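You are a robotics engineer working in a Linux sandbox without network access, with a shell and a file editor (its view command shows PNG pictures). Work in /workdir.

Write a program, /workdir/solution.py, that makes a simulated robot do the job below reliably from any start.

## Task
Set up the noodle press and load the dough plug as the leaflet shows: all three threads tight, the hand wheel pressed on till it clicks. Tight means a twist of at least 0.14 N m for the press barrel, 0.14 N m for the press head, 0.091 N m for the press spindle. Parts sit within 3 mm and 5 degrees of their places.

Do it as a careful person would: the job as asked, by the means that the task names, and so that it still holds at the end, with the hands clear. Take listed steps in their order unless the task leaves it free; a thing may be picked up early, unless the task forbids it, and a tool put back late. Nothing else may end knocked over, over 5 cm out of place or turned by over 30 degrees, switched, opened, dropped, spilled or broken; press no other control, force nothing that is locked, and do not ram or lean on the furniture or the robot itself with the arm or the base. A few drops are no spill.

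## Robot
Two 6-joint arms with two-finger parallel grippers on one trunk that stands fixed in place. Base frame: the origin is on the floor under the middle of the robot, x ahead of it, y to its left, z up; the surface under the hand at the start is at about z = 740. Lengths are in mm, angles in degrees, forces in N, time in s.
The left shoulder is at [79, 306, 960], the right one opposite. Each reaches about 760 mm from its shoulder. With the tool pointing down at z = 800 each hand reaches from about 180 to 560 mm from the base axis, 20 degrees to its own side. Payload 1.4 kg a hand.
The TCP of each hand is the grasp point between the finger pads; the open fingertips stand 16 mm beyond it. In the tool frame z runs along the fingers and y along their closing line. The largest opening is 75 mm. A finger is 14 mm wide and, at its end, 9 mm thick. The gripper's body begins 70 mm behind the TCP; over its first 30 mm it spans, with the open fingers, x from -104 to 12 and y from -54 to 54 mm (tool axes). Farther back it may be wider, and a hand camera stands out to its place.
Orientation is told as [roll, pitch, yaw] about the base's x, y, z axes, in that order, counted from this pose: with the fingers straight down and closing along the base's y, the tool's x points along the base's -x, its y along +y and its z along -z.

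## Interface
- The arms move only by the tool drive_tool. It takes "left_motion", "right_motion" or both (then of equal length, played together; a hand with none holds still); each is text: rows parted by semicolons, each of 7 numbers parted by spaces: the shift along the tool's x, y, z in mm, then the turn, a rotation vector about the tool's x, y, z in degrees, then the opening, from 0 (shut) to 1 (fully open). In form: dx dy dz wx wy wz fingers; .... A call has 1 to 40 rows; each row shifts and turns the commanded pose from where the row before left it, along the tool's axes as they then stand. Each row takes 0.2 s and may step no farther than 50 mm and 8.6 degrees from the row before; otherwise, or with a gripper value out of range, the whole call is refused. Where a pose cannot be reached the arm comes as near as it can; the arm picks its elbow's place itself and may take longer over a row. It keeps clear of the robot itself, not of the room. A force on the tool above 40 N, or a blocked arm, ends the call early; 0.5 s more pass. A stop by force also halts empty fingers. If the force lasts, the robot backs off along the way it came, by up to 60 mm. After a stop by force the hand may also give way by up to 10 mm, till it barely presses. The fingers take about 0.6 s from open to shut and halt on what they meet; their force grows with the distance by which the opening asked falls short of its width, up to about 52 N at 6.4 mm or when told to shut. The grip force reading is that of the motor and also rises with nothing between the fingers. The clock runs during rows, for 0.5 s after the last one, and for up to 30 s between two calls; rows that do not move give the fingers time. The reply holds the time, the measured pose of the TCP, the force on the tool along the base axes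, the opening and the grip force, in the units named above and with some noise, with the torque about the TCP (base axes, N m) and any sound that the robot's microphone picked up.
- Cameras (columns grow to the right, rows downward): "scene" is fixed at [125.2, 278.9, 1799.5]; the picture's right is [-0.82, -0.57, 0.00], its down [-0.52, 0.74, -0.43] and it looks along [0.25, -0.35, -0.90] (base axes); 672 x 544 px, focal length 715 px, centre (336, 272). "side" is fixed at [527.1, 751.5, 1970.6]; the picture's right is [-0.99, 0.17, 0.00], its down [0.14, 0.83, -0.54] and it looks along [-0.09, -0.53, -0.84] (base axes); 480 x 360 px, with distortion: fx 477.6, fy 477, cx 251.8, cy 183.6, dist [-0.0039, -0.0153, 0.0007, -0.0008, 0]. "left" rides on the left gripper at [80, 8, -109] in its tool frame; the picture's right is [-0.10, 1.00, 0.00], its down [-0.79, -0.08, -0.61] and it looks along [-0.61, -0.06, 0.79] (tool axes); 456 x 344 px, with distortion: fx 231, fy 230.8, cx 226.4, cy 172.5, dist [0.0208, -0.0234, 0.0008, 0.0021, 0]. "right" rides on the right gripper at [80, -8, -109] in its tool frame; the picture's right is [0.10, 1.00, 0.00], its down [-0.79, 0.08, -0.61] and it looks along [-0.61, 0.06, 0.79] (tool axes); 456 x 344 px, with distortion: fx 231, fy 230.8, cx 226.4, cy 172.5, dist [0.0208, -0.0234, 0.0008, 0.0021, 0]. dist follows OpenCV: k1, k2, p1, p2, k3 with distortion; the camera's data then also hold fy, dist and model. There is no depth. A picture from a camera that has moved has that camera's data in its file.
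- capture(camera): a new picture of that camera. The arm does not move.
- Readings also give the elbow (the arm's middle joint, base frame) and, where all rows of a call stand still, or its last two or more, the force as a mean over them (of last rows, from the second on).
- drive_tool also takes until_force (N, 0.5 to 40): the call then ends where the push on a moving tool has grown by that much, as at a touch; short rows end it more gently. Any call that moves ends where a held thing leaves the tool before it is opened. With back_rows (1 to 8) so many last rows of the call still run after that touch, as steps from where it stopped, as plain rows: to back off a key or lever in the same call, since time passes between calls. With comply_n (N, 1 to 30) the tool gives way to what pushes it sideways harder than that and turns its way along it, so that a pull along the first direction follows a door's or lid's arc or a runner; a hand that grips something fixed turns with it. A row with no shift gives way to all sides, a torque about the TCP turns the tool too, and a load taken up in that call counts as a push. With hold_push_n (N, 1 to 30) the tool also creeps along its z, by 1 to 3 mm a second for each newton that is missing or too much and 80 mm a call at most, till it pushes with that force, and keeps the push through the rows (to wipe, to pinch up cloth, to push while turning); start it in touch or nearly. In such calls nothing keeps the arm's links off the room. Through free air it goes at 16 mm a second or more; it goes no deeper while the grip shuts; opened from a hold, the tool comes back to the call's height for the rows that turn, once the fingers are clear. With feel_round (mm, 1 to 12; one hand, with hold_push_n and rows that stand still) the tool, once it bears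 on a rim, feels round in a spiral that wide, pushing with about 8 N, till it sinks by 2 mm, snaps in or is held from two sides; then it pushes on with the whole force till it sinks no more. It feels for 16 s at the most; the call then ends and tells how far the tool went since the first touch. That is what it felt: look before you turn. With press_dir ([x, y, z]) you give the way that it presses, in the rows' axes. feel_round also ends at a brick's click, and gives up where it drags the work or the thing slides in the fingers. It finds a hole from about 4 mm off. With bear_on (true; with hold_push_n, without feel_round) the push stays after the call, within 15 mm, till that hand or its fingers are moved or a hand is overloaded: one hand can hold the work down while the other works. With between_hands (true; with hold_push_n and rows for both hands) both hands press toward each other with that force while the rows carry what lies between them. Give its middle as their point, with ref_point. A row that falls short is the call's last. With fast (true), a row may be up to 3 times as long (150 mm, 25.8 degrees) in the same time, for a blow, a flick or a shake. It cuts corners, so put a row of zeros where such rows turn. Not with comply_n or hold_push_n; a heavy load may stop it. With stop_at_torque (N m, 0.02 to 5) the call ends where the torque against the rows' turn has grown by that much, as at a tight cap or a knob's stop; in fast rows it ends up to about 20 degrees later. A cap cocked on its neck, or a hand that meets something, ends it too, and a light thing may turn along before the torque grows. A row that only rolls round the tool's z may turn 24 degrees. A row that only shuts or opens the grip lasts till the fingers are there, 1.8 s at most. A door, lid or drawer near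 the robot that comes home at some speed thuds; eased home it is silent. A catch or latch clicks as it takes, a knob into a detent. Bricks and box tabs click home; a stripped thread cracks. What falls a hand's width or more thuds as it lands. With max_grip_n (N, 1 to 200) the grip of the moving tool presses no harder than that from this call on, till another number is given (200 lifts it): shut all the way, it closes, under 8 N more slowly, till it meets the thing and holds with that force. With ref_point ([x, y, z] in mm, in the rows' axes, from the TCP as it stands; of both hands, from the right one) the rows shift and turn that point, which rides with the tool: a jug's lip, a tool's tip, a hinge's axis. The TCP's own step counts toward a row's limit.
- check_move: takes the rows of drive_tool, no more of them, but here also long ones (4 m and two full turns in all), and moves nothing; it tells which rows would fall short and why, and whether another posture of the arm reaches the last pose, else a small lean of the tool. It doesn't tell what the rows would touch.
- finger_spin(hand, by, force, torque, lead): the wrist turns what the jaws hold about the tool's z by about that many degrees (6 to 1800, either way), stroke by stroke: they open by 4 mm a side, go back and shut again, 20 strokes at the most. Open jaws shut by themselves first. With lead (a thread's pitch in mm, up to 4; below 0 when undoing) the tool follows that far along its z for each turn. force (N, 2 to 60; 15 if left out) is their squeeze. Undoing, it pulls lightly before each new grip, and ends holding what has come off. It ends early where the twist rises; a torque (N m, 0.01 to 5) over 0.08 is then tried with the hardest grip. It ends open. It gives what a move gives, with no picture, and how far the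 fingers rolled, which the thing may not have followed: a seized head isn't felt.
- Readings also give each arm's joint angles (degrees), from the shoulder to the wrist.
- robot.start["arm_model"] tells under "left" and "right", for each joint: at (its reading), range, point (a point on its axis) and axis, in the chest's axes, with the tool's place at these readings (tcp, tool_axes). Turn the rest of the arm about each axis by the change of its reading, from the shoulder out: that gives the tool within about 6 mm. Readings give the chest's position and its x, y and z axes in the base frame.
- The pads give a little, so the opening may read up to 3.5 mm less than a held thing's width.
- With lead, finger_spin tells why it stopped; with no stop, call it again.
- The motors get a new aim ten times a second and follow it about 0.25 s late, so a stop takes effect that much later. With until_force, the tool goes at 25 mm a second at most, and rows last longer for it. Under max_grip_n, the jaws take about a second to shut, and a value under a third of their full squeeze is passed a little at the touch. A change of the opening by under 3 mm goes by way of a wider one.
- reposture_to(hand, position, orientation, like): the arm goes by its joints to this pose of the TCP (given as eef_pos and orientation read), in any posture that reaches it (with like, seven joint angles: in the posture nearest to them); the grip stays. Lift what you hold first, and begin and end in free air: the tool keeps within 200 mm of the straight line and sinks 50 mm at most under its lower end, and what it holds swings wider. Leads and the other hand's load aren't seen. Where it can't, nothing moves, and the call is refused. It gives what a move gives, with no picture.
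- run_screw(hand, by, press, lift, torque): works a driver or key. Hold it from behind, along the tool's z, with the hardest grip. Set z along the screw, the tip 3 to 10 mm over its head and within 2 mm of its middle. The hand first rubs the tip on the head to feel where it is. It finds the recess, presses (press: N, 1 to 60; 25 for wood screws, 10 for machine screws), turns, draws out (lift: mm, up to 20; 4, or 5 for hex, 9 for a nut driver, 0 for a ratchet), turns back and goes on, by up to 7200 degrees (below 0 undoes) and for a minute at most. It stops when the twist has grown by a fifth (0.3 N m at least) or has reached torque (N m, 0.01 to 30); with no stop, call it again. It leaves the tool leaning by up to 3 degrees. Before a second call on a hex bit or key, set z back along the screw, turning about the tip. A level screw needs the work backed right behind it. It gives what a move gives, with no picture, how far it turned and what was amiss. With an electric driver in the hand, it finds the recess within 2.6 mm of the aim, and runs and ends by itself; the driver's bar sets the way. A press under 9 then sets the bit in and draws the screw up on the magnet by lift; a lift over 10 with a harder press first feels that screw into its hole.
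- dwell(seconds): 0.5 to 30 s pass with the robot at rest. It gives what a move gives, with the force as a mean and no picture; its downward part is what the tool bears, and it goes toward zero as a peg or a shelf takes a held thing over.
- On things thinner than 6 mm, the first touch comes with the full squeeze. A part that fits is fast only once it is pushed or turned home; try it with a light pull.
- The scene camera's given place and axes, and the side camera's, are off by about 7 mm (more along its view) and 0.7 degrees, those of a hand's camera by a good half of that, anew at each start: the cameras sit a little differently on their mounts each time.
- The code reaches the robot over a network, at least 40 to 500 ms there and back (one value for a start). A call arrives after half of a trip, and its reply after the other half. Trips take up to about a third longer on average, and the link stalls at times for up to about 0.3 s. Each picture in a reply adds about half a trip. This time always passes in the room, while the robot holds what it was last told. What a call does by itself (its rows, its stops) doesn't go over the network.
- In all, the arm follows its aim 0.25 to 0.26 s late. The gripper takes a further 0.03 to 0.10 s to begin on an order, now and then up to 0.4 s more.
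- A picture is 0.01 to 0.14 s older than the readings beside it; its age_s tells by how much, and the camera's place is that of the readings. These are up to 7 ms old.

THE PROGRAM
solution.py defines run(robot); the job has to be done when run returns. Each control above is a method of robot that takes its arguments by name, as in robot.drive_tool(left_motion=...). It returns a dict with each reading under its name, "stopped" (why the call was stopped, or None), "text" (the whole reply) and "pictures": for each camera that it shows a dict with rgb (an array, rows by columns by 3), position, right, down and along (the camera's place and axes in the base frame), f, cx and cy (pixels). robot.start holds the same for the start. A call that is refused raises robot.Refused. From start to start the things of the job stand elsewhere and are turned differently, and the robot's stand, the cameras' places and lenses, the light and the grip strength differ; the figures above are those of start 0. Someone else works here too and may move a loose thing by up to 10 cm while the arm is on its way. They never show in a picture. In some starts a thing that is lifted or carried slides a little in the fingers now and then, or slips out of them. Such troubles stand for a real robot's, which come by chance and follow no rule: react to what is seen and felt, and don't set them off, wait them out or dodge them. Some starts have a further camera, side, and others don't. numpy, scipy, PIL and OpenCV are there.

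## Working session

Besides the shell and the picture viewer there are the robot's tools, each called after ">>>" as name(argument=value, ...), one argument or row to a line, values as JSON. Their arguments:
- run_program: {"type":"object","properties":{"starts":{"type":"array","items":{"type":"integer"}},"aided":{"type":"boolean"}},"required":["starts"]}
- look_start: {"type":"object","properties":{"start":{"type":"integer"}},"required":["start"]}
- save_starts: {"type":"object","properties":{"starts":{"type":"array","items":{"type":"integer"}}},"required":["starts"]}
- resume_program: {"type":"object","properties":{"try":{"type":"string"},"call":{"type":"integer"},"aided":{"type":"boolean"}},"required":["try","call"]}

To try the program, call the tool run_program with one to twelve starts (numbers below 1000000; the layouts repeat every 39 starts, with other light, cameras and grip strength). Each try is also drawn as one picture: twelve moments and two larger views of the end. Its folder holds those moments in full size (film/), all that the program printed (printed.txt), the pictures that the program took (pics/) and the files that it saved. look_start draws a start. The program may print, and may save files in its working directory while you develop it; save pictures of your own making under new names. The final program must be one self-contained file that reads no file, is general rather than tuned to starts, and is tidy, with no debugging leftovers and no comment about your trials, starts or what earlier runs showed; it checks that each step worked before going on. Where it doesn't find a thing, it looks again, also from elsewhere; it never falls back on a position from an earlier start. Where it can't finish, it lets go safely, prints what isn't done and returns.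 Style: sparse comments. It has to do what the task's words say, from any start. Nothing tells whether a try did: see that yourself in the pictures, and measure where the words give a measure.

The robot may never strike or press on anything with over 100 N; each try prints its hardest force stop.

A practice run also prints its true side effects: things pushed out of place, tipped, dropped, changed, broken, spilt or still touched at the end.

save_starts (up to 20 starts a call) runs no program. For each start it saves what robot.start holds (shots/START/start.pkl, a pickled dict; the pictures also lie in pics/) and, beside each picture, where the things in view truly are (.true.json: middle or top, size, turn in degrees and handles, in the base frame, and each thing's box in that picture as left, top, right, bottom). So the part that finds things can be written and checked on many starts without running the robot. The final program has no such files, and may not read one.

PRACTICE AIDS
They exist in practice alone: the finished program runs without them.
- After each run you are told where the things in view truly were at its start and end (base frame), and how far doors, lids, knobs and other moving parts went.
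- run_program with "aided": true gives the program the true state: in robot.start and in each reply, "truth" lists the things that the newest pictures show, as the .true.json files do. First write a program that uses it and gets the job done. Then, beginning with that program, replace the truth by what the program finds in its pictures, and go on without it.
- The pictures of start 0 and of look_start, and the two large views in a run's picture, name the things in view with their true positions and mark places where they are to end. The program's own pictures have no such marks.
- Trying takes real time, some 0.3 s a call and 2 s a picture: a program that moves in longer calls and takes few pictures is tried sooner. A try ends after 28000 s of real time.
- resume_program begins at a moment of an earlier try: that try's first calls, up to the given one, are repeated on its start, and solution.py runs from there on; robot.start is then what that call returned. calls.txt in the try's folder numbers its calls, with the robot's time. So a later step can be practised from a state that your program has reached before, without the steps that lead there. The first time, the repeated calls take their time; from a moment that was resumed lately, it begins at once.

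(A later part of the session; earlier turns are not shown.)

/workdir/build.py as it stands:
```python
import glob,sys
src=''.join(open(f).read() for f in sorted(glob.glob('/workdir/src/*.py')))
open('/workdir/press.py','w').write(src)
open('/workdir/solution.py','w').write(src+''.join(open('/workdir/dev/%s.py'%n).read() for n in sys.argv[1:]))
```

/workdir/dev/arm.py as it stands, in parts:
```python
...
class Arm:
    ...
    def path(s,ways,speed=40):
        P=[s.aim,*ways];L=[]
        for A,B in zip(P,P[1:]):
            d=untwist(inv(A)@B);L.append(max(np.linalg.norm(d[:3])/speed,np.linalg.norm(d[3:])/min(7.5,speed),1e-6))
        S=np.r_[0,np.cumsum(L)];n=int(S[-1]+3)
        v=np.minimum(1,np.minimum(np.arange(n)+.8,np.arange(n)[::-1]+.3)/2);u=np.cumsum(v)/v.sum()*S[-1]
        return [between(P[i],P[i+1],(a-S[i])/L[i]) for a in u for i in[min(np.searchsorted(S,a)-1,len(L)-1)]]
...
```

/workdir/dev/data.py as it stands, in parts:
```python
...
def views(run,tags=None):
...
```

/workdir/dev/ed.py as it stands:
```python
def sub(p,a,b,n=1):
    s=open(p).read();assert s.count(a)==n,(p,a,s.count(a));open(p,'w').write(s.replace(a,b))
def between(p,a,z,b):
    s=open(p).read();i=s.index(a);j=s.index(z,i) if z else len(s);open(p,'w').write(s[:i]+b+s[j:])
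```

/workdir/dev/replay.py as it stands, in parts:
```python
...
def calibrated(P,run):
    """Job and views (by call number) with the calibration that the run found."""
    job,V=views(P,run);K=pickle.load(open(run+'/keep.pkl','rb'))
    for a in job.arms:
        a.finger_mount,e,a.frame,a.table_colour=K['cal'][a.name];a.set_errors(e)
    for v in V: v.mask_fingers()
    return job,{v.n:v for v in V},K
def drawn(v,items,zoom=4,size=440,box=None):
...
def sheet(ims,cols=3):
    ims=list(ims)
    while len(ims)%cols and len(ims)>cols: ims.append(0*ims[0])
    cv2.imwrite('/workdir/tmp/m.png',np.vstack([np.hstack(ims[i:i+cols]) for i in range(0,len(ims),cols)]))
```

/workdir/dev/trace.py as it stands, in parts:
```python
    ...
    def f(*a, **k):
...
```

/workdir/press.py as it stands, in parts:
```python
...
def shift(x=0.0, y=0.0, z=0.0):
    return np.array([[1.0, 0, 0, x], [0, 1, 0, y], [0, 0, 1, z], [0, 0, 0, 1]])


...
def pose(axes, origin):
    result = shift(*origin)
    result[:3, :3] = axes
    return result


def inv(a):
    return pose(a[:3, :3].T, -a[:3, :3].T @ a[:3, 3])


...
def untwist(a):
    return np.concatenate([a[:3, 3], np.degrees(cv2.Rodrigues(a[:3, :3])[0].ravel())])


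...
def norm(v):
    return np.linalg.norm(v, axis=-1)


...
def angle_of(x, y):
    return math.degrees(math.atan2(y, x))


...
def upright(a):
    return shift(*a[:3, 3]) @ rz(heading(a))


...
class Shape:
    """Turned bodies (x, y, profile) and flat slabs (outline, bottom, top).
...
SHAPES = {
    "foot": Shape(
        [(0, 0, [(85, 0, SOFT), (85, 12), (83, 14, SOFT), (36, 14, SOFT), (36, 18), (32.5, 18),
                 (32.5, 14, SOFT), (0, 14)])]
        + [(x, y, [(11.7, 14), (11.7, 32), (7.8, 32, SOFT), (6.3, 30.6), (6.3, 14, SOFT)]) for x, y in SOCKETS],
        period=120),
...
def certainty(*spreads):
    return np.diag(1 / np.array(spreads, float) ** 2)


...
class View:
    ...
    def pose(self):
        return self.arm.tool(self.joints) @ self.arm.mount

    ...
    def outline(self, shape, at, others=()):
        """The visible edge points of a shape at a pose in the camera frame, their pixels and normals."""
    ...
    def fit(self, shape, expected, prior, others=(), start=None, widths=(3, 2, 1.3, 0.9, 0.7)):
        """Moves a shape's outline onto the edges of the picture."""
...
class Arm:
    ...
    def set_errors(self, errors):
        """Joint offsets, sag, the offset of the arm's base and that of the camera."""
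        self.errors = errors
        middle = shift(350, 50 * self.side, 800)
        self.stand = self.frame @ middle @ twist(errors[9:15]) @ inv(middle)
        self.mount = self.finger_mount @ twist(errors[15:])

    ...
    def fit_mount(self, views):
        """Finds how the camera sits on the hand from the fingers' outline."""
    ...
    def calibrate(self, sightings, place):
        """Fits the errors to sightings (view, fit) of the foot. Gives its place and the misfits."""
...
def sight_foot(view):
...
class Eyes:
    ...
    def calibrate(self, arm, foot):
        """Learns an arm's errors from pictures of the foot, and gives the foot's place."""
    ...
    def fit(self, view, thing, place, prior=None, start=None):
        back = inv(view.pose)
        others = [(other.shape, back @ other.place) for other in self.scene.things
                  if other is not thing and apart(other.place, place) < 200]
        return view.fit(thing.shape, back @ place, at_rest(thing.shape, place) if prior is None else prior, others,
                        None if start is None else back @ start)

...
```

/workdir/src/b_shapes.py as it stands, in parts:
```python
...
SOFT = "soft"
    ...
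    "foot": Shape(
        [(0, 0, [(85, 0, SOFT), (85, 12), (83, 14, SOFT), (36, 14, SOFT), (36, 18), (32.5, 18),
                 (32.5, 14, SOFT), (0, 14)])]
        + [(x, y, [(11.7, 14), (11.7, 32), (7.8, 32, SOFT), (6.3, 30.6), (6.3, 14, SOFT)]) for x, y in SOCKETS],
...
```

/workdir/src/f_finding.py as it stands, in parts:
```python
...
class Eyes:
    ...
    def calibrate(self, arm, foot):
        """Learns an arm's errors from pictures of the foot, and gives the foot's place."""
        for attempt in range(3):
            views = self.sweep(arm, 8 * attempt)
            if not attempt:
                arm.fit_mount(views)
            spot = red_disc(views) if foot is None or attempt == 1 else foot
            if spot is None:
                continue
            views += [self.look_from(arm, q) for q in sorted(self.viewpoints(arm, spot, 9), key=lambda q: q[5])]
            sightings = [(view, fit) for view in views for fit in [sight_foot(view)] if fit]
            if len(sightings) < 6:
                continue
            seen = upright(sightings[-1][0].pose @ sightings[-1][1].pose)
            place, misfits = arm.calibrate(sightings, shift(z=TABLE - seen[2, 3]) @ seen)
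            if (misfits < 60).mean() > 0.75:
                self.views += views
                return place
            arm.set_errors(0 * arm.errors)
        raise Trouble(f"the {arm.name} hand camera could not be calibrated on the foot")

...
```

```bash
cd /workdir; cat tmp/cal.py; echo ------; cat tmp/t.py; echo -----; head -c 1500 runs/031_start1/trace.txt; ls runs/031_start1 runs/031_start1/pics | head -80; ls shots | head -60; nproc; free -g
```

```text
import sys,time,glob,pickle;sys.path[:0]=['/workdir','/workdir/dev']
import press as P,numpy as np,replay,cv2
np.set_printoptions(suppress=True,precision=2,linewidth=200)
RUNS=['runs/022_start5']+[f'runs/023_start{s}' for s in(17,26,70,114)]
def truthof(V):
    T={}
    for v in V:
        for t in v.truth or []: T[t['name'],tuple(np.round(np.array(t['centre'])/8))]=t
    return list(T.values())
if __name__=='__main__':
  for run in RUNS:
    job,V=replay.views(P,run);f=[t for t in truthof(V) if t['name']=='press foot'][0];out={}
    for a in job.arms:
        W=[v for v in V if v.arm is a];a.fit_mount(W[:7]);t=time.time()
        S=[(v,job.sight_foot(v)) for v in W];S=[(v,g) for v,g in S if g and g.quality>.65]
        pl=P.upright(S[-1][0].pose@S[-1][1].pose);pl[2,3]=740
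        for v,g in S: g.pose=min((g.pose@P.rz(k) for k in(0,120,240)),key=lambda T:abs(P.heading(P.inv(pl)@v.pose@T)));k=None
        S=[(v,v.fit(P.SHAPES['foot'],g.pose,P.certainty(15,15,15,4,4,30),widths=(1.3,.9,.7))) for v,g in S]
        pl,sc=a.calibrate(S,pl)
        print(run[5:],a.name,len(S),'%.1fs'%(time.time()-t),'chi',np.round(sc).astype(int),pl[:2,3]-f['centre'][:2],round((P.heading(pl)-f['yaw']-90+60)%120-60,1),a.errors[:6])
        out[a.name]=(a.finger_mount,a.errors,pl)
    pickle.dump(out,open(run+'/cal.pkl','wb'))
  ims=[]
  for v in(V[3],V[20]):
    im=(255*(v.rgb[:,:,::-1]/255)**.6).astype(np.uint8).copy();cv2.drawContours(im,cv2.findContours(v.mask,1,1)[0],-1,(0,255,0));ims.append(im)
  cv2.imwrite('tmp/m.png',np.hstack(ims))
  import collections,re
  pr=[p for r in RUNS for p in pickle.load(open(r+'/keep.pkl','rb'))['probes']]
  print(collections.Counter(re.sub(r'[-\d.]+','#',t)[:170] for _,_,t in pr))
NAMES={'press foot':'foot','noodle dish':'dish','press leg':'leg','press cradle':'cradle','noodle die':'die','dough plug':'plug','piston':'piston','press barrel':'barrel','press head':'head','press spindle':'spindle','hand wheel':'wheel','pin rack':'rack','dough saucer':'saucer','leaflet':'leaflet'}
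def place(t):
    W=P.shift(*t['centre'][:2],t['foot_top_z'][0])@P.rz(t['yaw']);k=NAMES[t['name']]
    return W@P.shift(0,-16.5)@P.rz(90) if k=='cradle' else W@P.rz(90)@P.shift(-96.5) if k=='leaflet' else W@P.rz(90) if k=='foot' else W
def loaded(run):
    job,V=replay.views(P,run);T={}
    for t in truthof(V):
        if t['name'] in NAMES: T.setdefault(NAMES[t['name']],[]).append(place(t))
    C=pickle.load(open(run+'/cal.pkl','rb'))
    for a in job.arms:
        a.finger_mount,e,pl=C[a.name];a.set_errors(e);F=T['foot'][0];k=round(P.heading(P.inv(F)@pl)/120)*120
        a.stand=F@P.rz(k)@P.inv(pl)@a.stand;W=[v for v in V if v.arm is a]
        for v in W: v.mask_fingers()
        c=P.Chart(W,(320,150*a.side-300),(520,150*a.side+300));_,col,w=c.layer(0);a.table_colour=np.exp(np.median(col[w>.01],0)/2)
    return job,V,T
------
import sys;sys.path[:0]=['/workdir','/workdir/tmp']
import press as P,press_old as O,numpy as np,time
r=np.random.default_rng(0);w=0
for s in(1,-1):
  for _ in range(300):
    q=r.uniform(P.JOINT_LOW,P.JOINT_HIGH);T=P.forward(s,q);a,b=P.inverse(s,T),O.inverse(s,T)
    if b is None: assert np.isnan(a).any()
    else: w=max(w,abs(a-b).max())
print(w)
-----
  35   69.2   calibrate right n11 [2 3 13 1 245 276 7 230 3 2 6] [0.0 0.8 -0.6 0.8 2.3 0.4 -0.3 -0.1 0.6 -0.1 0.1 2.1 -0.1 -0.3 0.0 0.3 -0.6 -1.1 0.0 0.1 0.0]
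  69  139.9   calibrate right n11 [64 34 10 3 240 280 8 6 4 4 5] [0.0 0.5 -0.5 0.6 2.3 0.5 -0.3 -0.2 0.5 -0.2 0.1 1.3 -0.5 -0.1 0.0 0.3 -0.8 -1.0 0.0 0.1 0.0]
 103  210.2   calibrate right n12 [3 5 105 14 4 251 263 7 211 6 1 6] [0.0 0.8 -0.7 0.9 2.3 0.3 -0.1 -0.2 0.5 -0.1 0.1 2.0 -0.1 -0.3 0.0 0.2 -0.5 -1.3 0.0 0.1 0.1]
 103  210.2 prepare TROUBLE the right hand camera could not be calibrated on the foot
 103  210.2 withdraw END 12 left
runs/031_start1:
calls.txt
film
film.png
keep.pkl
log.pkl
pics
printed.txt
solution.py
trace.txt

runs/031_start1/pics:
000_left.json
000_left.png
000_right.json
000_right.png
000_scene.json
000_scene.png
000_side.json
000_side.png
004_right.json
004_right.png
006_right.json
006_right.png
009_right.json
009_right.png
011_right.json
011_right.png
014_right.json
014_right.png
016_right.json
016_right.png
019_right.json
019_right.png
021_right.json
021_right.png
024_right.json
024_right.png
026_right.json
026_right.png
029_right.json
029_right.png
031_right.json
031_right.png
034_right.json
034_right.png
036_right.json
036_right.png
039_right.json
039_right.png
041_right.json
041_right.png
044_right.json
044_right.png
047_right.json
047_right.png
049_right.json
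049_right.png
052_right.json
052_right.png
054_right.json
054_right.png
057_right.json
057_right.png
059_right.json
059_right.png
062_right.json
062_right.png
064_right.json
064_right.png
067_right.json
067_right.png
069_right.json
069_right.png
072_right.json
072_right.png
074_right.json
074_right.png
077_right.json
077_right.png
0
1
10
11
12
13
14
15
16
17
18
19
2
20
21
22
23
24
25
26
27
28
29
3
30
31
32
33
34
35
36
37
38
4
5
6
7
8
9
2
               total        used        free      shared  buff/cache   available
Mem:               3           0           3           0           0           3
Swap:              0           0           0
```

```bash
cd /workdir; cat > tmp/c2.py <<'E'
import sys,time,pickle;sys.path[:0]=['/workdir','/workdir/dev']
import press as P,numpy as np,replay,cv2
np.set_printoptions(suppress=True,precision=2,linewidth=200)
S=P.SOFT
def foot(prof): return P.Shape([(0,0,prof+[(36,14,S),(36,18),(32.5,18),(32.5,14,S),(0,14)])]+[(x, y, [(11.7, 14), (11.7, 32), (7.8, 32, S), (6.3, 30.6), (6.3, 14, S)]) for x, y in P.SOCKETS],period=120)
VAR={'now':[(85,0,S),(85,12),(83,14,S)],'bottom':[(85,0),(85,12),(83,14,S)],'bottom84':[(84,0),(85,1,S),(85,12),(83,14,S)],'b13':[(85,0),(85,12,S),(84,13),(83,14,S)]}
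for st in (1,0,3,5):
  run=f'runs/031_start{st}'
  job,V=replay.views(P,run)
  V=[v for v in V if v.n<75]
  for a in job.arms:
    W=[v for v in V if v.arm is a][:17]
    if not W: continue
    a.fit_mount(W[:8])
    for name,prof in VAR.items():
      P.SHAPES['foot']=foot(prof);a.set_errors(0*a.errors)
      Sg=[(v,f) for v in W for f in [P.sight_foot(v)] if f]
      seen=P.upright(Sg[-1][0].pose@Sg[-1][1].pose)
      pl,m=a.calibrate(Sg,P.shift(z=740-seen[2,3])@seen)
      print(st,a.name,name,m.round().astype(int),np.array([f.quality for _,f in Sg]),a.errors[:6],flush=True)
E
python build.py; time python tmp/c2.py
```

```text
1 right now [  2   2  15   1 245 270   7 252   3   1   6] [0.82 0.79 0.79 0.84 0.77 0.76 0.84 0.76 0.8  0.84 0.82] [ 0.03  0.77 -0.62  0.82  2.3   0.45]
1 right bottom [  1 254  18   2 250 232   4 216   5   1   8] [0.78 0.76 0.78 0.84 0.76 0.75 0.84 0.75 0.78 0.84 0.79] [ 0.02  0.67  0.08 -0.07  2.29  0.16]
1 right bottom84 [  2   3  15   1 240 279   7 250   3   1   7] [0.82 0.79 0.79 0.84 0.77 0.76 0.84 0.76 0.8  0.84 0.82] [ 0.03  0.75 -0.63  0.84  2.29  0.45]
1 right b13 [  2  57   9   3 166 244   2 230   2   9   3] [0.79 0.76 0.77 0.85 0.75 0.76 0.83 0.76 0.78 0.84 0.78] [ 0.03  0.26  0.81 -0.36  2.25  0.22]
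0 right now [  6 153   5   6  19   1 216  34   8   5   1  45   4] [0.81 0.82 0.81 0.85 0.79 0.83 0.78 0.8  0.84 0.8  0.83 0.8  0.83] [-0.02  0.4   0.43 -1.84  0.54 -0.68]
0 right bottom [  7 183  10   7  25   2 220  31  10  11   1  46   9] [0.8  0.81 0.79 0.85 0.78 0.83 0.76 0.78 0.84 0.79 0.81 0.8  0.8 ] [-0.02  0.49  0.37 -1.96  0.52 -0.72]
0 right bottom84 [  6 153   5   6  18   1 213  40   8   5   1  44   4] [0.8  0.82 0.81 0.85 0.79 0.83 0.78 0.8  0.84 0.8  0.83 0.8  0.83] [-0.02  0.45  0.4  -1.83  0.55 -0.67]
0 right b13 [  2 156   4   7  17   5  88   5   2   4   0   7   1] [0.8  0.81 0.79 0.85 0.77 0.83 0.76 0.78 0.83 0.81 0.8  0.83 0.79] [-0.01  0.34  0.61 -1.9   0.56 -0.71]
0 left now [ 12  13  12  24   3   5   5   2   6   6   5  10 219] [0.86 0.84 0.85 0.85 0.83 0.82 0.85 0.85 0.84 0.83 0.83 0.82 0.8 ] [ 0.04  1.54 -0.38  3.11  1.25  1.69]
0 left bottom [ 28  19  15  26   5   8   8   5   9  17   7  13 241] [0.85 0.83 0.84 0.83 0.8  0.81 0.83 0.84 0.82 0.83 0.81 0.8  0.78] [ 0.03  1.71 -0.52  2.88  1.21  1.63]
0 left bottom84 [ 13   7  13  25   8   8   7   2   7   7   4  11 238] [0.86 0.84 0.85 0.85 0.82 0.82 0.84 0.85 0.84 0.83 0.83 0.82 0.8 ] [ 0.04  1.7  -0.35  2.98  1.23  1.68]
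0 left b13 [18 13 11 25  1  3  4  1  8  1  5  4  4] [0.84 0.83 0.83 0.81 0.81 0.8  0.82 0.82 0.81 0.8  0.79 0.8  0.79] [ 0.07  0.77 -0.16  3.58  1.3   1.72]
3 right now [  3   3   9   3   6 186   3   5   6   1   5] [0.84 0.83 0.81 0.85 0.79 0.77 0.84 0.86 0.84 0.85 0.82] [ 0.01  0.69  0.36  1.25  1.6  -4.31]
3 right bottom [  6   3  11   4   8 173   3   5   4   2   4] [0.82 0.82 0.79 0.85 0.77 0.75 0.84 0.86 0.84 0.85 0.79] [ 0.02  0.64  0.25  1.31  1.58 -4.37]
3 right bottom84 [  4   3  10   3   6 187   3   5   6   1   5] [0.84 0.83 0.81 0.85 0.78 0.77 0.84 0.86 0.84 0.85 0.81] [ 0.01  0.71  0.35  1.24  1.6  -4.32]
3 right b13 [ 9  5  6  3  5 58  5  6  2  7  3] [0.82 0.82 0.78 0.86 0.78 0.8  0.84 0.86 0.83 0.85 0.79] [ 0.03  0.09  0.86  1.2   1.57 -4.37]
3 left now [  8   2   4   4   3   8   8   9   1 122   4] [0.86 0.86 0.84 0.86 0.84 0.87 0.85 0.87 0.87 0.82 0.85] [-0.03  0.75  0.4  -1.17 -0.98 -0.9 ]
3 left bottom [ 11   4   2   4   6  11   9  11   1 124   0] [0.85 0.86 0.81 0.86 0.8  0.87 0.82 0.87 0.85 0.82 0.84] [-0.04  0.76  0.2  -1.15 -0.99 -0.96]
3 left bottom84 [  8   2   4   4   3   8   8   9   1 122   4] [0.86 0.86 0.84 0.86 0.84 0.87 0.85 0.87 0.86 0.82 0.86] [-0.03  0.75  0.41 -1.17 -0.98 -0.9 ]
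3 left b13 [  4   3   2   4   5   8   3   5   1 134   2] [0.84 0.85 0.82 0.86 0.79 0.88 0.82 0.86 0.84 0.81 0.85] [-0.02  0.68  0.18 -0.76 -0.95 -0.78]
5 right now [ 12  41   2   8  21   1   6 215   4   5   1   1   4] [0.81 0.79 0.86 0.85 0.81 0.84 0.78 0.77 0.84 0.84 0.82 0.85 0.82] [-0.    0.65  0.99  1.9   0.08 -1.79]
5 right bottom [125   6   2   3  37   2   8 224   4   4   3   2   5] [0.77 0.76 0.86 0.84 0.8  0.84 0.75 0.76 0.84 0.84 0.8  0.85 0.79] [ 0.01  0.07  1.38  1.87  0.09 -1.72]
5 right bottom84 [ 12  43   2   8  22   1   6 218   4   6   1   1   4] [0.81 0.79 0.86 0.85 0.81 0.84 0.79 0.77 0.84 0.84 0.82 0.85 0.82] [-0.    0.63  0.98  1.9   0.07 -1.8 ]
5 right b13 [ 54   2   4   8  12   5   3 248   8   3   2   1   3] [0.79 0.77 0.86 0.84 0.79 0.84 0.79 0.76 0.84 0.84 0.79 0.85 0.79] [ 0.01  0.2   1.31  1.89 -0.   -1.79]
5 left now [  3   5   3   4   1   3   7   8   2   2   3 273] [0.88 0.86 0.88 0.86 0.87 0.86 0.88 0.85 0.86 0.86 0.86 0.8 ] [-0.03  1.14  0.32  1.51 -1.19 -1.34]
5 left bottom [ 13  10   6   4   1   3  10  11   2   1   6 226] [0.86 0.86 0.87 0.82 0.87 0.83 0.88 0.85 0.83 0.84 0.86 0.79] [-0.03  1.27  0.02  1.56 -1.2  -1.51]
5 left bottom84 [  3   5   3   4   1   3   7   8   2   1   3 225] [0.88 0.86 0.88 0.86 0.87 0.86 0.88 0.85 0.86 0.86 0.86 0.8 ] [-0.03  1.19  0.27  1.54 -1.18 -1.32]
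5 left b13 [13  9  3  7  4  9  7  8  4  1 13  6] [0.84 0.84 0.87 0.84 0.87 0.83 0.88 0.84 0.83 0.84 0.85 0.82] [-0.01  0.84  0.15  1.99 -1.16 -1.28]
real	1m59.265s
user	1m58.191s
sys	0m1.245s
```

```bash
cd /workdir; cat > tmp/c3.py <<'E'
import sys,time,pickle;sys.path[:0]=['/workdir','/workdir/dev']
import press as P,numpy as np,replay,cv2
np.set_printoptions(suppress=True,precision=2,linewidth=200)
ims=[]
for st,an in ((1,'right'),(5,'left')):
  run=f'runs/031_start{st}'
  job,V=replay.views(P,run)
  V=[v for v in V if v.n<75]
  a=[a for a in job.arms if a.name==an][0]
  W=[v for v in V if v.arm is a][:17]
  a.fit_mount(W[:8])
  Sg=[(v,f) for v in W for f in [P.sight_foot(v)] if f]
  seen=P.upright(Sg[-1][0].pose@Sg[-1][1].pose)
  pl,m=a.calibrate(Sg,P.shift(z=740-seen[2,3])@seen)
  n=0
  for (v,f),x in zip(Sg,m):
    pr=P.inv(v.pose)@pl
    g=v.fit(P.SHAPES['foot'],pr,P.certainty(15,15,15,4,4,30),widths=(1.3,.9,.7))
    print(v.n,round(x),'%.3f %.3f'%(f.quality,g.quality),P.untwist(P.inv(pr)@g.pose), 'elev %.0f'%P.angle_of(P.norm(P.inv(pr)[:2,3]),P.inv(pr)[2,3]))
    if x>100 and n<1:
      n+=1;ims+=[replay.drawn(v,[(P.SHAPES['foot'],f.pose),(P.SHAPES['foot'],pr)],zoom=6,size=800)]
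      px=v.outline(P.SHAPES['foot'],pr)[1];c=(px.min(0)+px.max(0))/2;r=max(45,(px.max(0)-px.min(0)).max()/2+10)
      im=(255*(v.rgb[:,:,::-1]/255)**.7).astype(np.uint8)[max(int(c[1]-r),0):int(c[1]+r),max(int(c[0]-r),0):int(c[0]+r)]
      ims+=[cv2.resize(im,(800,800),interpolation=cv2.INTER_CUBIC)]
replay.sheet(ims,2)
E
python tmp/c3.py
```

```text
7 2 0.818 0.813 [ 0.18 -0.45 -0.64 -0.06 -0.02  0.2 ] elev 53
9 2 0.788 0.787 [ 0.64 -0.67 -0.25  0.15 -0.22 -0.03] elev 59
19 15 0.789 0.791 [ 1.11  1.43 -0.29 -0.23  0.25  0.04] elev 45
21 1 0.842 0.845 [ 0.22 -0.34  0.39 -0.17  0.09 -0.06] elev 79
23 245 0.769 0.779 [-1.28 -0.75 -0.16  0.19  1.9  -0.2 ] elev 45
25 270 0.761 0.771 [-0.46  1.52  1.48  0.42  0.08 -0.07] elev 45
27 7 0.835 0.834 [-0.63  1.11  0.82  0.14 -0.12  0.07] elev 69
29 252 0.760 0.802 [ 0.04  0.11  1.29  0.1  -0.07 -0.06] elev 56
31 3 0.797 0.797 [ 0.07 -0.75 -0.11  0.23 -0.06 -0.03] elev 43
33 1 0.840 0.838 [ 0.   -0.13  0.24  0.08 -0.1  -0.23] elev 75
35 6 0.820 0.823 [-0.71  0.57 -0.68  0.14 -0.28  0.04] elev 42
38 3 0.879 0.877 [ 0.51 -1.38 -1.76  0.14 -0.12  0.01] elev 45
42 5 0.859 0.858 [-0.13 -0.43 -0.42  0.4  -0.01 -0.18] elev 53
44 3 0.878 0.877 [-0.27 -0.72  0.11 -0.32  0.21 -0.15] elev 59
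54 4 0.856 0.855 [-0.32 -0.48  0.4   0.22 -0.03 -0.21] elev 44
56 1 0.874 0.874 [-0.05 -0.21  0.03 -0.26 -0.12 -0.05] elev 78
58 3 0.859 0.858 [ 0.72  0.39  0.31  0.03 -0.08  0.17] elev 43
60 7 0.877 0.877 [-0.91  0.56 -0.44 -0.32  0.06 -0.19] elev 77
62 8 0.853 0.852 [ 0.04  0.62 -0.1  -0.26 -0.29  0.35] elev 66
64 2 0.858 0.857 [ 0.14  0.62  0.06  0.13  0.19 -0.01] elev 43
66 2 0.859 0.855 [ 0.48  0.04 -0.26 -0.02  0.17 -0.01] elev 43
68 3 0.857 0.856 [ 0.07  0.17  0.53 -0.23  0.01  0.19] elev 77
70 273 0.802 0.817 [-0.75 -0.27 -0.34  0.11  0.   -0.06] elev 43
```

View /workdir/tmp/m.png

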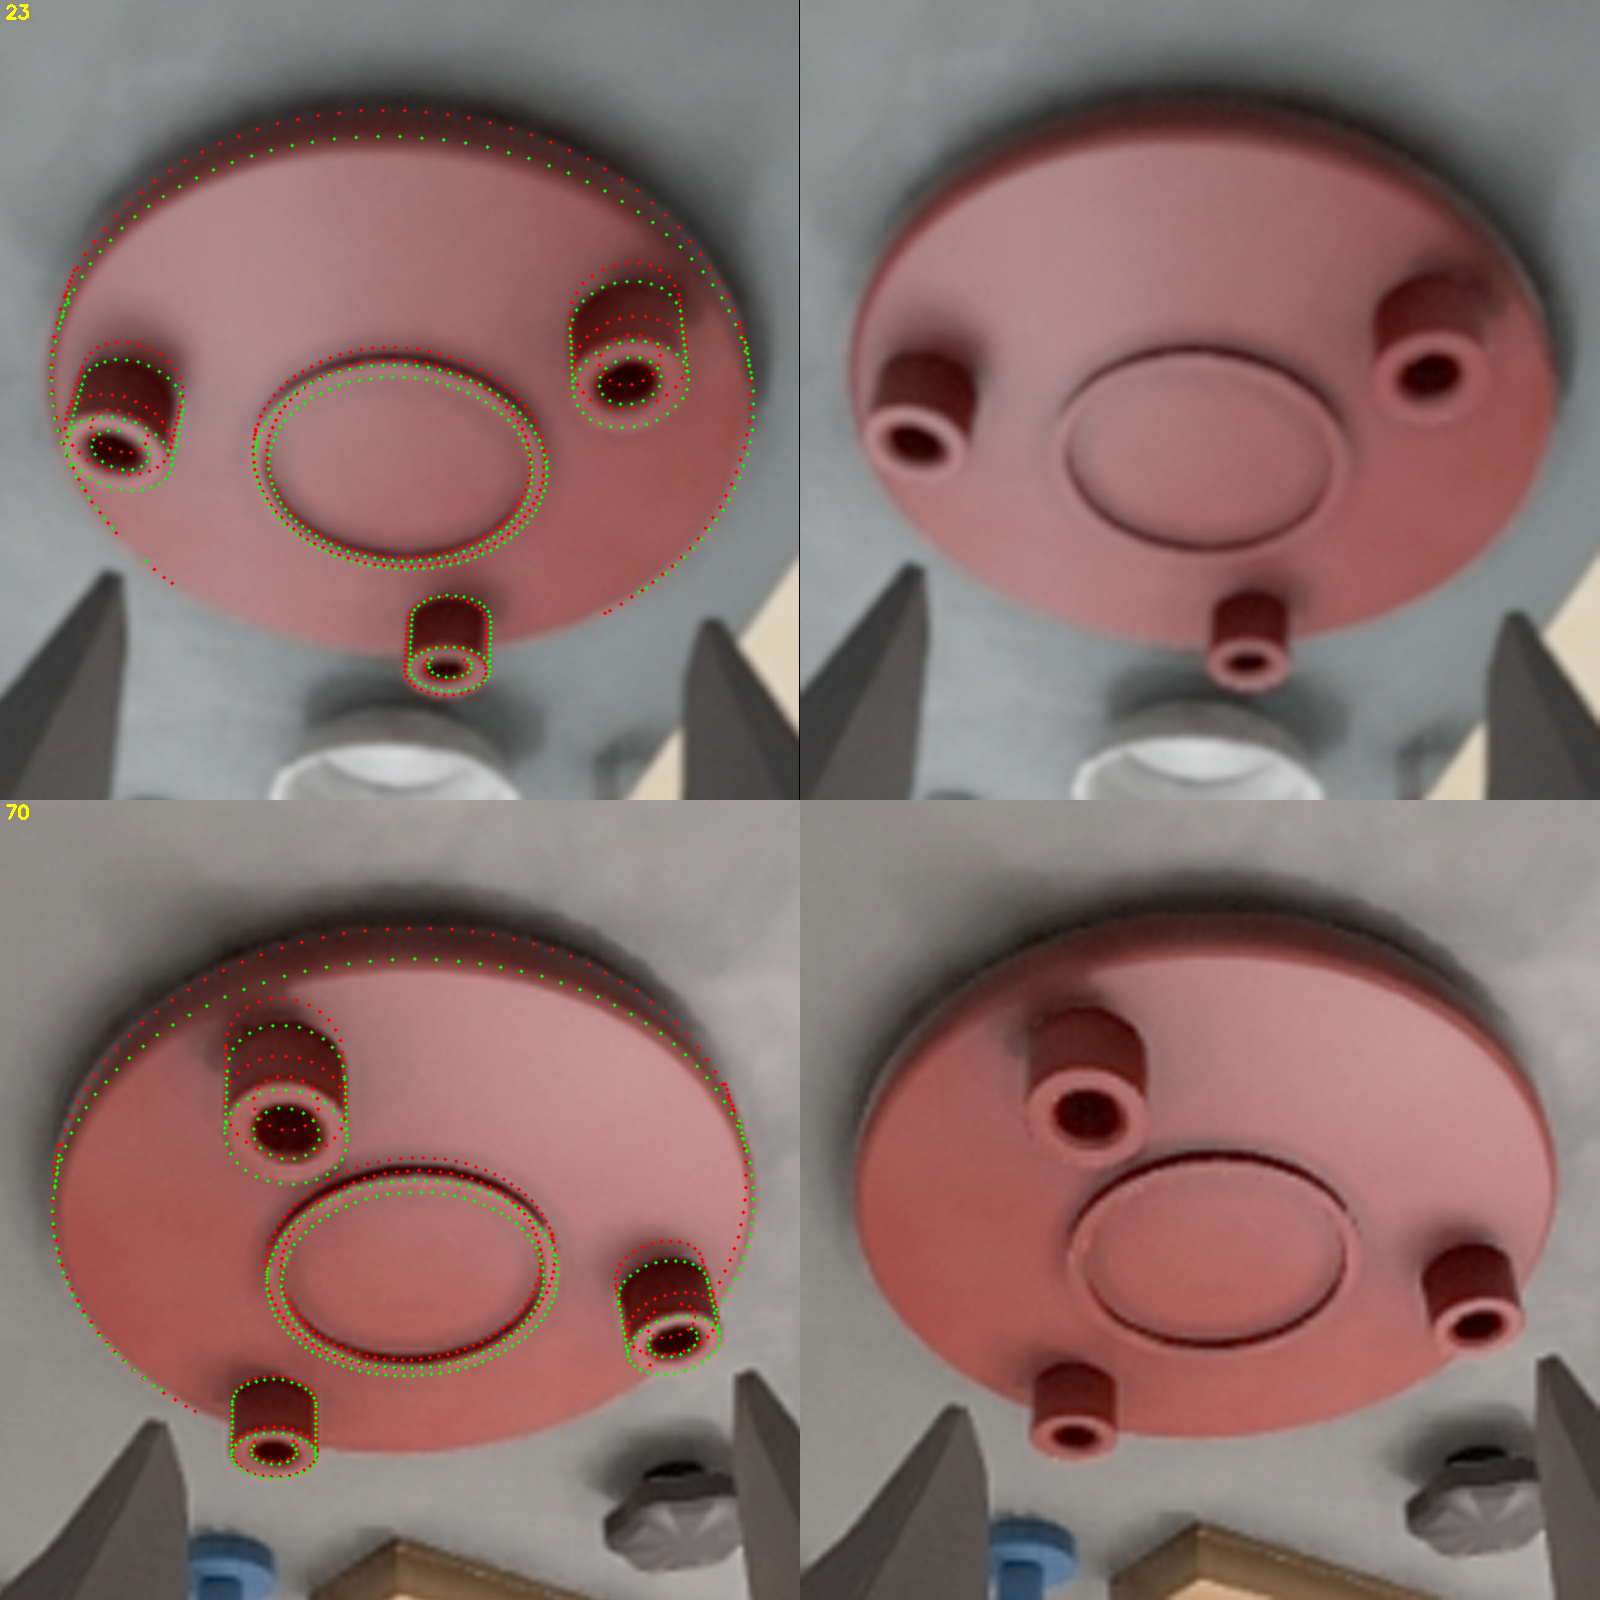

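```bash
cd /workdir; cat > tmp/c2.py <<'E'
import sys,time,pickle;sys.path[:0]=['/workdir','/workdir/dev']
import press as P,numpy as np,replay,cv2
np.set_printoptions(suppress=True,precision=2,linewidth=200)
S=P.SOFT
R0=[(36,14,S),(36,18),(32.5,18),(32.5,14,S),(0,14)];R1=[(36,14),(36,18),(32.5,18),(32.5,14),(0,14)]
def foot(prof): return P.Shape([(0,0,prof)]+[(x, y, [(11.7, 14), (11.7, 32), (7.8, 32, S), (6.3, 30.6), (6.3, 14, S)]) for x, y in P.SOCKETS],period=120)
VAR={'top':[(85,0,S),(85,12,S),(83,14)]+R0,'topR':[(85,0,S),(85,12,S),(83,14)]+R1,'bothR':[(85,0,S),(85,12),(83,14)]+R1,'84R':[(85,0,S),(85,12,S),(83.7,13.8)]+R1,'85R':[(85,0,S),(85,14)]+R1}
for st in map(int,sys.argv[1:]):
  run=f'runs/031_start{st}'
  job,V=replay.views(P,run)
  V=[v for v in V if v.n<75]
  for a in job.arms:
    W=[v for v in V if v.arm is a][:17]
    if not W: continue
    a.fit_mount(W[:8])
    for name,prof in VAR.items():
      P.SHAPES['foot']=foot(prof);a.set_errors(0*a.errors)
      Sg=[(v,f) for v in W for f in [P.sight_foot(v)] if f]
      seen=P.upright(Sg[-1][0].pose@Sg[-1][1].pose)
      pl,m=a.calibrate(Sg,P.shift(z=740-seen[2,3])@seen)
      print(st,a.name,'%6s'%name,m.round().astype(int),'%.3f'%np.mean([f.quality for _,f in Sg]),a.errors[:6],a.errors[15:18],flush=True)
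E
export OMP_NUM_THREADS=1 OPENBLAS_NUM_THREADS=1; (python tmp/c2.py 1 0 > tmp/p0.txt & python tmp/c2.py 3 5 > tmp/p1.txt; wait); cat tmp/p0.txt tmp/p1.txt
```

```text
1 right    top [  6   0   9  19   5   2 266 200   1  17   9] 0.794 [0.03 0.2  0.69 0.16 2.31 0.55] [ 0.34 -0.22 -0.91]
1 right   topR [ 6  0  8 18  5  4  4  4  1 19  8] 0.808 [0.03 0.15 0.74 0.12 2.29 0.55] [ 0.3  -0.38 -0.97]
1 right  bothR [ 2  1 22  1  6  5  2  1  4  4  7] 0.800 [0.03 0.51 0.33 0.26 2.3  0.59] [ 0.33 -0.47 -1.13]
1 right    84R [ 3  1  8 11  4  3  8  2  0 11  3] 0.814 [0.03 0.22 0.54 0.2  2.29 0.49] [ 0.28 -0.52 -1.1 ]
1 right    85R [  5   4  19 207  10   6   6   2   2  10   4] 0.805 [ 0.03  0.71 -0.27  0.68  2.34  0.5 ] [ 0.31 -0.96 -1.7 ]
0 right    top [ 4  5  1  4 10 25  2  2  3  1  1 16  2] 0.812 [-0.    0.17  0.6  -1.57  0.62 -0.67] [ 0.49  0.32 -0.26]
0 right   topR [ 5  2  1  4 11 28  2  3  7  1  2 17  3] 0.817 [-0.    0.21  0.57 -1.58  0.64 -0.64] [ 0.42  0.23 -0.44]
0 right  bothR [ 4  1  0  4 10  5  3  4  2  3  3  2  4] 0.812 [-0.01  0.5   0.28 -1.56  0.64 -0.63] [ 0.48  0.21 -0.51]
0 right    84R [ 5  2  1  6  8 10  2  2  2  0  1  6  1] 0.826 [-0.01  0.23  0.65 -1.76  0.6  -0.67] [ 0.69  0.08 -0.57]
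0 right    85R [ 11  10   9   7  17   3  10   6   9   1   1 229   3] 0.823 [-0.01  0.32  0.42 -1.75  0.59 -0.67] [ 0.66 -0.34 -1.29]
0 left    top [12  3 13 38 11 33  4  2 13 12  2  3  1] 0.823 [ 0.1  -0.09  0.09  3.77  1.23  1.7 ] [0.05 0.3  0.37]
0 left   topR [16  4 11 35  6  4  3  3  6  6  2  4  3] 0.826 [ 0.1  -0.03  0.25  3.51  1.26  1.7 ] [0.11 0.36 0.17]
0 left  bothR [ 4  2  8 28  1  3  3  2  3  7  2  3  6] 0.821 [ 0.05  1.19 -0.05  3.07  1.27  1.72] [-0.01  0.21 -1.13]
0 left    84R [ 7  2 10 32  2  3  2  1  4  5  3  5  2] 0.836 [ 0.08  0.38 -0.09  3.54  1.25  1.65] [-0.07  0.24 -0.18]
0 left    85R [ 3  1 10 27  1  2  2  1  4  2  4  5  5] 0.844 [ 0.04  0.95 -0.25  3.22  1.25  1.63] [-0.08 -0.18 -1.2 ]
3 right    top [ 4  2 11 16  2  6  5 15  2 21  2] 0.822 [ 0.03  0.58  0.87  1.15  1.64 -4.22] [ 0.59  0.27 -0.1 ]
3 right   topR [ 4  3 12 19  1  6  4 13  2 23  4] 0.825 [ 0.02  0.67  0.84  1.16  1.67 -4.15] [ 0.52  0.27 -0.2 ]
3 right  bothR [ 3  3 12  6  2  8  3  8  4  5  7] 0.817 [ 0.01  0.71  0.92  0.95  1.69 -4.12] [ 0.67  0.36 -0.32]
3 right    84R [ 6  3  9  6  2  8  5  7  6 11  2] 0.833 [ 0.02  0.58  0.74  1.21  1.63 -4.25] [ 0.59  0.14 -0.34]
3 right    85R [16  3 11  0  2 13  4  9 10  2  6] 0.828 [ 0.02  0.55  0.55  1.34  1.67 -4.23] [ 0.63 -0.01 -0.97]
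3 left    top [  3   4   5   7   4  10   4   6   4 219   3] 0.835 [-0.03  0.68  0.95 -1.53 -1.05 -0.89] [-0.25  0.68  0.06]
3 left   topR [  2   4   4   7   4  10   4   6   4 185   3] 0.838 [-0.04  0.72  1.02 -1.61 -1.05 -0.88] [-0.29  0.67  0.01]
3 left  bothR [ 4  4  5  4  3  6  7  8  3 38  1] 0.836 [-0.05  0.97  0.76 -1.57 -1.   -0.91] [-0.06  0.8  -0.05]
3 left    84R [  4   1   2   7   4   6   3   5   2 149   1] 0.849 [-0.03  0.88  0.53 -1.14 -0.95 -0.81] [-0.12  0.47  0.18]
3 left    85R [21  2  5  3  1  6  3  5  2  7  6] 0.853 [-0.04  0.71  0.57 -1.18 -0.89 -0.72] [-0.14  0.16 -0.45]
5 right    top [10  1  3 12 12 16  5  2 21  1  1  8  5] 0.819 [ 0.02  0.49  1.11  2.12  0.06 -1.78] [0.39 0.76 0.46]
5 right   topR [12  1  3 13 13 19  5  2 23  2  1  9  5] 0.822 [ 0.02  0.48  1.13  2.13  0.08 -1.77] [0.41 0.69 0.37]
5 right  bothR [ 4  2  4  8 23  2 12  2  1  2  2  3  4] 0.817 [ 0.01  0.72  0.73  2.34  0.07 -1.73] [0.53 0.45 0.02]
5 right    84R [ 5  1  3  7 12 15  4  1 12  1  1  5  2] 0.829 [ 0.01  0.48  1.13  2.08  0.06 -1.76] [0.47 0.5  0.14]
5 right    85R [ 8  8  6 14 13 10 10  1  3  5  1  2  1] 0.826 [ 0.    0.58  0.97  2.03  0.04 -1.8 ] [ 0.71 -0.11 -0.81]
5 left    top [43  2  7  3  4  1  5  4  1  1 32  5] 0.846 [-0.01  0.45  1.29  1.15 -1.22 -1.22] [-0.47  0.13 -0.05]
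5 left   topR [41  2  7  3  4  1  5  5  1  1 35  5] 0.851 [-0.01  0.51  1.3   1.1  -1.23 -1.24] [-0.49  0.15 -0.08]
5 left  bothR [10  4  9  4  3  2  4  5  2  1  8  1] 0.847 [-0.04  1.22  0.82  1.11 -1.16 -1.23] [-0.25  0.25 -0.35]
5 left    84R [26  4  3  3  6  2  5  4  2  2 14  6] 0.859 [-0.01  0.51  0.93  1.46 -1.18 -1.18] [-0.25 -0.02 -0.01]
5 left    85R [1 9 6 6 3 4 4 5 2 1 2 1] 0.859 [-0.02  0.88  0.3   1.75 -1.13 -1.21] [-0.11 -0.32 -0.59]
```

```bash
cd /workdir; python - <<'E'
import sys;sys.path[:0]=['dev']
from ed import *
sub('src/b_shapes.py','''        [(0, 0, [(85, 0, SOFT), (85, 12), (83, 14, SOFT), (36, 14, SOFT), (36, 18), (32.5, 18),
                 (32.5, 14, SOFT), (0, 14)])]''','''        [(0, 0, [(85, 0, SOFT), (85, 12), (83, 14), (36, 14), (36, 18), (32.5, 18), (32.5, 14), (0, 14)])]''')
sub('src/f_finding.py','''            if (misfits < 60).mean() > 0.75:''','''            if (misfits < 60).sum() >= max(6, 0.65 * len(misfits)):''')
E
for r in runs/028_start0 runs/028_start3 runs/028_start5 runs/031_start0 runs/031_start3 runs/031_start5; do echo $r; grep -E '========|  load' $r/trace.txt | awk '{ if ($4=="========") printf "\n %s:", $5; else printf " %s", $4 }'; echo; done; grep -n -A40 '======== cradle' runs/031_start0/trace.txt | cut -c1-190
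```

```text
runs/028_start0

 dish: None None
 leg: None None
 leg: None None
 leg: None None
 cradle: None None
 die: None None None
 barrel: None
runs/028_start3

 dish: None None
 leg: None None
 leg: None None
 leg: None None
 cradle: None None
 die: None None
 barrel: None None None
 plug: None None
 piston: None None
 head: None None
 spindle: None None
 wheel:
runs/028_start5

 dish: None None
 leg: None None
 leg: None None
 leg: None None
 cradle: None None
 die: None None
 barrel: None
runs/031_start0

 dish: q0.82/192 q0.81/192 q0.81/192
 leg: q0.86/82 q0.81/82 q0.80/83
 leg: q0.87/81 q0.85/81
 leg: q0.88/79 q0.90/79
 cradle: q0.73/406 q0.56/404 q0.54/402 q0.49/402
runs/031_start3

 dish: q0.79/176 q0.79/173
 leg: q0.87/72 q0.87/73
 leg: q0.86/65 q0.90/65
 leg: q0.87/66 q0.88/65
 cradle: q0.77/466 q0.79/465
 die: q0.89/50 q0.88/49
 barrel: q0.75/215 q0.73/215
 plug: q0.85/95 q0.85/96
 piston: q0.86/89 q0.78/89
 head: q0.80/166 q0.84/166
 spindle: q0.85/87 q0.76/87 q0.76/90
 wheel: q0.90/68 q0.89/68
runs/031_start5

 dish: q0.80/171 q0.82/173
 leg: q0.89/64 q0.86/65
 leg: q0.89/64 q0.88/65
 leg: q0.86/64 q0.90/65
 cradle: q0.79/379 q0.83/380
 die: q0.88/57 q0.88/58
 barrel: q0.74/224 q0.74/221 q0.73/221 q0.73/221
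 plug: q0.84/93 q0.84/94
 piston: q0.83/95 q0.84/95
 head: q0.82/166 q0.85/171 q0.83/171
 spindle: q0.83/89 q0.83/74 q0.86/76 q0.83/76
 wheel: q0.89/71 q0.90/71
82: 186  354.8 fit_part ======== cradle cpu33
83- 188  360.1   track cradle False q0.20/468 [457.4 373.2 740.0] y18 l0.0 true[359 368 740] t0 err[98.8 5.3 0.0]
84- 188  360.1 look_for !! cradle
85- 190  363.4   track cradle False q0.18/528 [457.4 373.2 740.0] y18 l0.0 true[359 368 740] t0 err[98.8 5.3 0.0]
86- 192  366.6   track cradle False q0.10/485 [457.4 373.2 740.0] y18 l0.0 true[359 368 740] t0 err[98.8 5.3 0.0]
87- 194  371.6   track cradle True q0.17/492 best0.82 of 2 [364.5 369.9 739.3] y14 l0.1 true[359 368 740] t0 err[5.9 2.0 -0.7]
88- 194  371.6   close_in !! False
89- 196  377.3   track cradle True q0.79/476 [364.3 371.9 740.1] y14 l0.3 true[359 368 740] t0 err[5.7 4.1 0.1]
90- 201  385.1   track cradle True q0.78/475 [364.1 371.8 739.7] y14 l0.3 true[359 368 740] t0 err[5.6 3.9 -0.3]
91- 204  389.7   shut F[-1 0 -2] Mz-0.01 w48.5 z767.7
92- 204  389.7   take_hold left tilt28 q[-19 15 145 -7 74 -32] left[1.2 -0.3 1.1 0.2 0.1 0.3]
93- 206  392.2   load q0.73/406 best0.74 of 16 d [-0.6 0.4 -0.9 -0.5 0.3 -0.2] [358.6 370.4 773.3] y14 l1.4 true[353 367 772] t1 err[6.0 3.5 1.3]
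94- 206  392.2 put berth [461.0 -86.5 829.7] y12 l0.0
95- 213  410.3   load q0.56/404 best0.56 of 16 d [0.0 0.0 0.0 0.0 0.0 0.0] [461.5 -86.2 851.9] y13 l0.1 true[461 -88 850] t0 err[0.0 2.1 1.9]
96- 213  410.3   track foot True q0.80/103 [460.8 -85.7 740.6] y13 l0.6 true[457 -86 740] t0 err[3.8 0.3 0.6]
97- 213  410.3   line_up (0, None) tilt28 q[47 52 52 48 102 26] bias[0.1 -0.4 -1.1 0.3 0.2 0.1]
98- 217  420.5   feel_round r1.7 f2.5 F[-2 2 1] Mz-0.02 w47.7 z871.8 true[461 -90 841] t1 err[-1.4 1.8 1.9] 
99- 218  424.2   feel_round r2.4 f3.5 F[-1 -0 3] Mz0.00 w47.7 z871.1 true[462 -91 841] t1 err[-1.7 1.1 1.3] 
100- 219  428.3   feel_round r3.1 f4.5 F[-0 2 2] Mz-0.03 w47.7 z870.2 true[461 -92 840] t1 err[-1.1 1.2 1.4] 
101- 220  432.8   feel_round r3.8 f5.5 F[0 1 3] Mz0.00 w47.7 z869.4 true[461 -93 839] t2 err[-1.5 0.8 1.6] 
102- 221  437.6   feel_round r4.5 f6.5 F[-1 1 4] Mz-0.06 w47.8 z866.6 true[461 -94 836] t4 err[-2.0 1.4 1.8] 
103- 223  443.8   feel_round r1.7 f2.5 F[1 -1 2] Mz0.00 w47.8 z868.5 true[462 -93 836] t3 err[-1.2 1.8 3.7] 
104- 224  447.4   feel_round r2.4 f3.5 F[2 -2 4] Mz0.02 w47.8 z868.0 true[463 -94 836] t3 err[-1.2 2.1 3.2] 
105- 225  451.5   feel_round r3.1 f4.5 F[1 -1 3] Mz0.00 w47.8 z867.6 true[462 -94 836] t4 err[-1.1 1.7 2.8] 
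106- 226  456.0   feel_round r3.8 f5.5 F[-1 2 3] Mz-0.03 w47.8 z866.6 true[462 -94 835] t4 err[-2.5 1.3 2.8] 
107- 227  460.9   feel_round r4.5 f6.5 F[3 -1 5] Mz0.02 w47.8 z865.3 true[463 -95 833] t5 err[-2.0 1.0 3.5] 
108- 227  460.9   sink !! False off[0.9 -7.4 6.9] F[3 -1 5] Mz0.02 w47.8 z865.3 true[463 -95 833] t5 err[-2.0 1.0 3.5]
109- 232  469.4   load q0.54/402 best0.55 of 16 d [0.0 0.0 0.0 0.0 0.0 0.0] [460.9 -85.4 853.6] y13 l0.3 true[461 -86 850] t2 err[-0.6 0.9 3.6]
110- 232  469.4   track foot True q0.82/108 [460.1 -86.5 740.1] y13 l0.5 true[457 -86 740] t0 err[3.1 -0.5 0.1]
111- 232  469.4   line_up (0, None) tilt28 q[47 52 51 49 102 26] bias[0.1 0.1 -1.4 0.9 -0.0 0.0]
112- 240  487.6   feel_round r1.7 f2.5 F[-2 2 1] Mz0.01 w47.8 z868.8 true[458 -90 831] t6 err[-0.5 1.6 8.9] 
113- 241  491.3   feel_round r2.4 f3.5 F[3 -2 3] Mz0.01 w47.8 z868.3 true[458 -92 830] t7 err[0.3 1.4 9.5] 
114- 242  495.4   feel_round r3.1 f4.5 F[-2 2 1] Mz0.01 w47.8 z867.5 true[458 -92 828] t7 err[-0.9 1.2 10.7] 
115- 243  499.8   feel_round r3.8 f5.5 F[-2 1 3] Mz0.00 w47.8 z866.6 true[458 -93 827] t8 err[-1.5 0.8 10.8] 
116- 244  504.7   feel_round r4.5 f6.5 F[1 -2 5] Mz-0.01 w47.8 z865.6 true[459 -95 823] t10 err[-1.9 1.2 13.8] 
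117- 244  504.7   sink !! False off[-2.1 -6.6 7.6] F[1 -2 5] Mz-0.01 w47.8 z865.6 true[459 -95 823] t10 err[-1.9 1.2 13.8]
118- 250  514.9   load q0.49/402 best0.57 of 16 d [0.0 0.0 0.0 0.0 0.0 0.0] [460.3 -87.1 852.3] y13 l0.3 true[459 -88 838] t9 err[0.8 1.2 14.3]
119- 250  514.9   track foot True q0.80/102 [460.7 -85.8 740.4] y13 l0.7 true[457 -86 740] t0 err[3.7 0.2 0.4]
120- 250  514.9   line_up (0, None) tilt28 q[47 52 53 48 102 26] bias[0.0 -0.3 -1.2 0.5 0.4 -0.0]
121- 252  519.7     play 11 !! in row 9 (left hand): the held thing left the tool F[6 -7 1] Mz0.09 w21.7 z873.7 q5 27 lag[0.0 0.0 0.0 0.0 0.0 0.0] true[487 -86 783] t0 err[-23.3 -0.6 61.9]
122- 252  519.7 feel_round TROUBLE the left arm stopped in row 9 (left hand): the held thing left the tool; the commanded pose is now the measured one
```

```bash
cd /workdir; python build.py; cat > tmp/sl.py <<'E'
import sys,time,pickle;sys.path[:0]=['/workdir','/workdir/dev']
import press as P,numpy as np,replay,cv2
np.set_printoptions(suppress=True,precision=2,linewidth=200)
job,V,K=replay.calibrated(P,'runs/031_start0')
ims=[]
for n in (201,206,213,232):
    v=V[n];t=[t for t in v.truth if t['name']=='press cradle'][0];print(n,t)
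    f=[f for f in K['fits'] if f[0]==n and f[1]=='cradle'][0]
    ims.append(replay.drawn(v,[(P.SHAPES['cradle'],f[2])],size=700))
    print(P.untwist(v.arm.mount@f[2]), P.inv(v.arm.mount@f[2])[:3,3])
replay.sheet(ims,2)
E
python tmp/sl.py
```

```text
201 {'name': 'press cradle', 'centre': [354.0, 352.0, 748.0], 'size': [138.0, 123.0, 17.0], 'yaw': 164.0, 'tilt': 0, 'foot_top_z': [740.0, 757.0]}
[   8.07    0.35   50.32  -39.72 -147.81   10.05] [-14.1    7.97  48.32]
206 {'name': 'press cradle', 'centre': [348.0, 351.0, 782.0], 'size': [138.0, 123.0, 17.0], 'yaw': 164.0, 'tilt': 1, 'foot_top_z': [772.0, 793.0]}
[   9.88   -0.01   26.43  -39.   -147.49    9.72] [-3.24  1.84 27.97]
213 {'name': 'press cradle', 'centre': [454.0, -103.0, 859.0], 'size': [138.0, 123.0, 17.0], 'yaw': 153.0, 'tilt': 0, 'foot_top_z': [850.0, 868.0]}
[   9.88   -0.01   26.43  -39.   -147.49    9.72] [-3.24  1.84 27.97]
232 {'name': 'press cradle', 'centre': [454.0, -101.0, 862.0], 'size': [138.0, 123.0, 17.0], 'yaw': 153.0, 'tilt': 2, 'foot_top_z': [850.0, 874.0]}
[   9.88   -0.01   26.43  -39.   -147.49    9.72] [-3.24  1.84 27.97]
```

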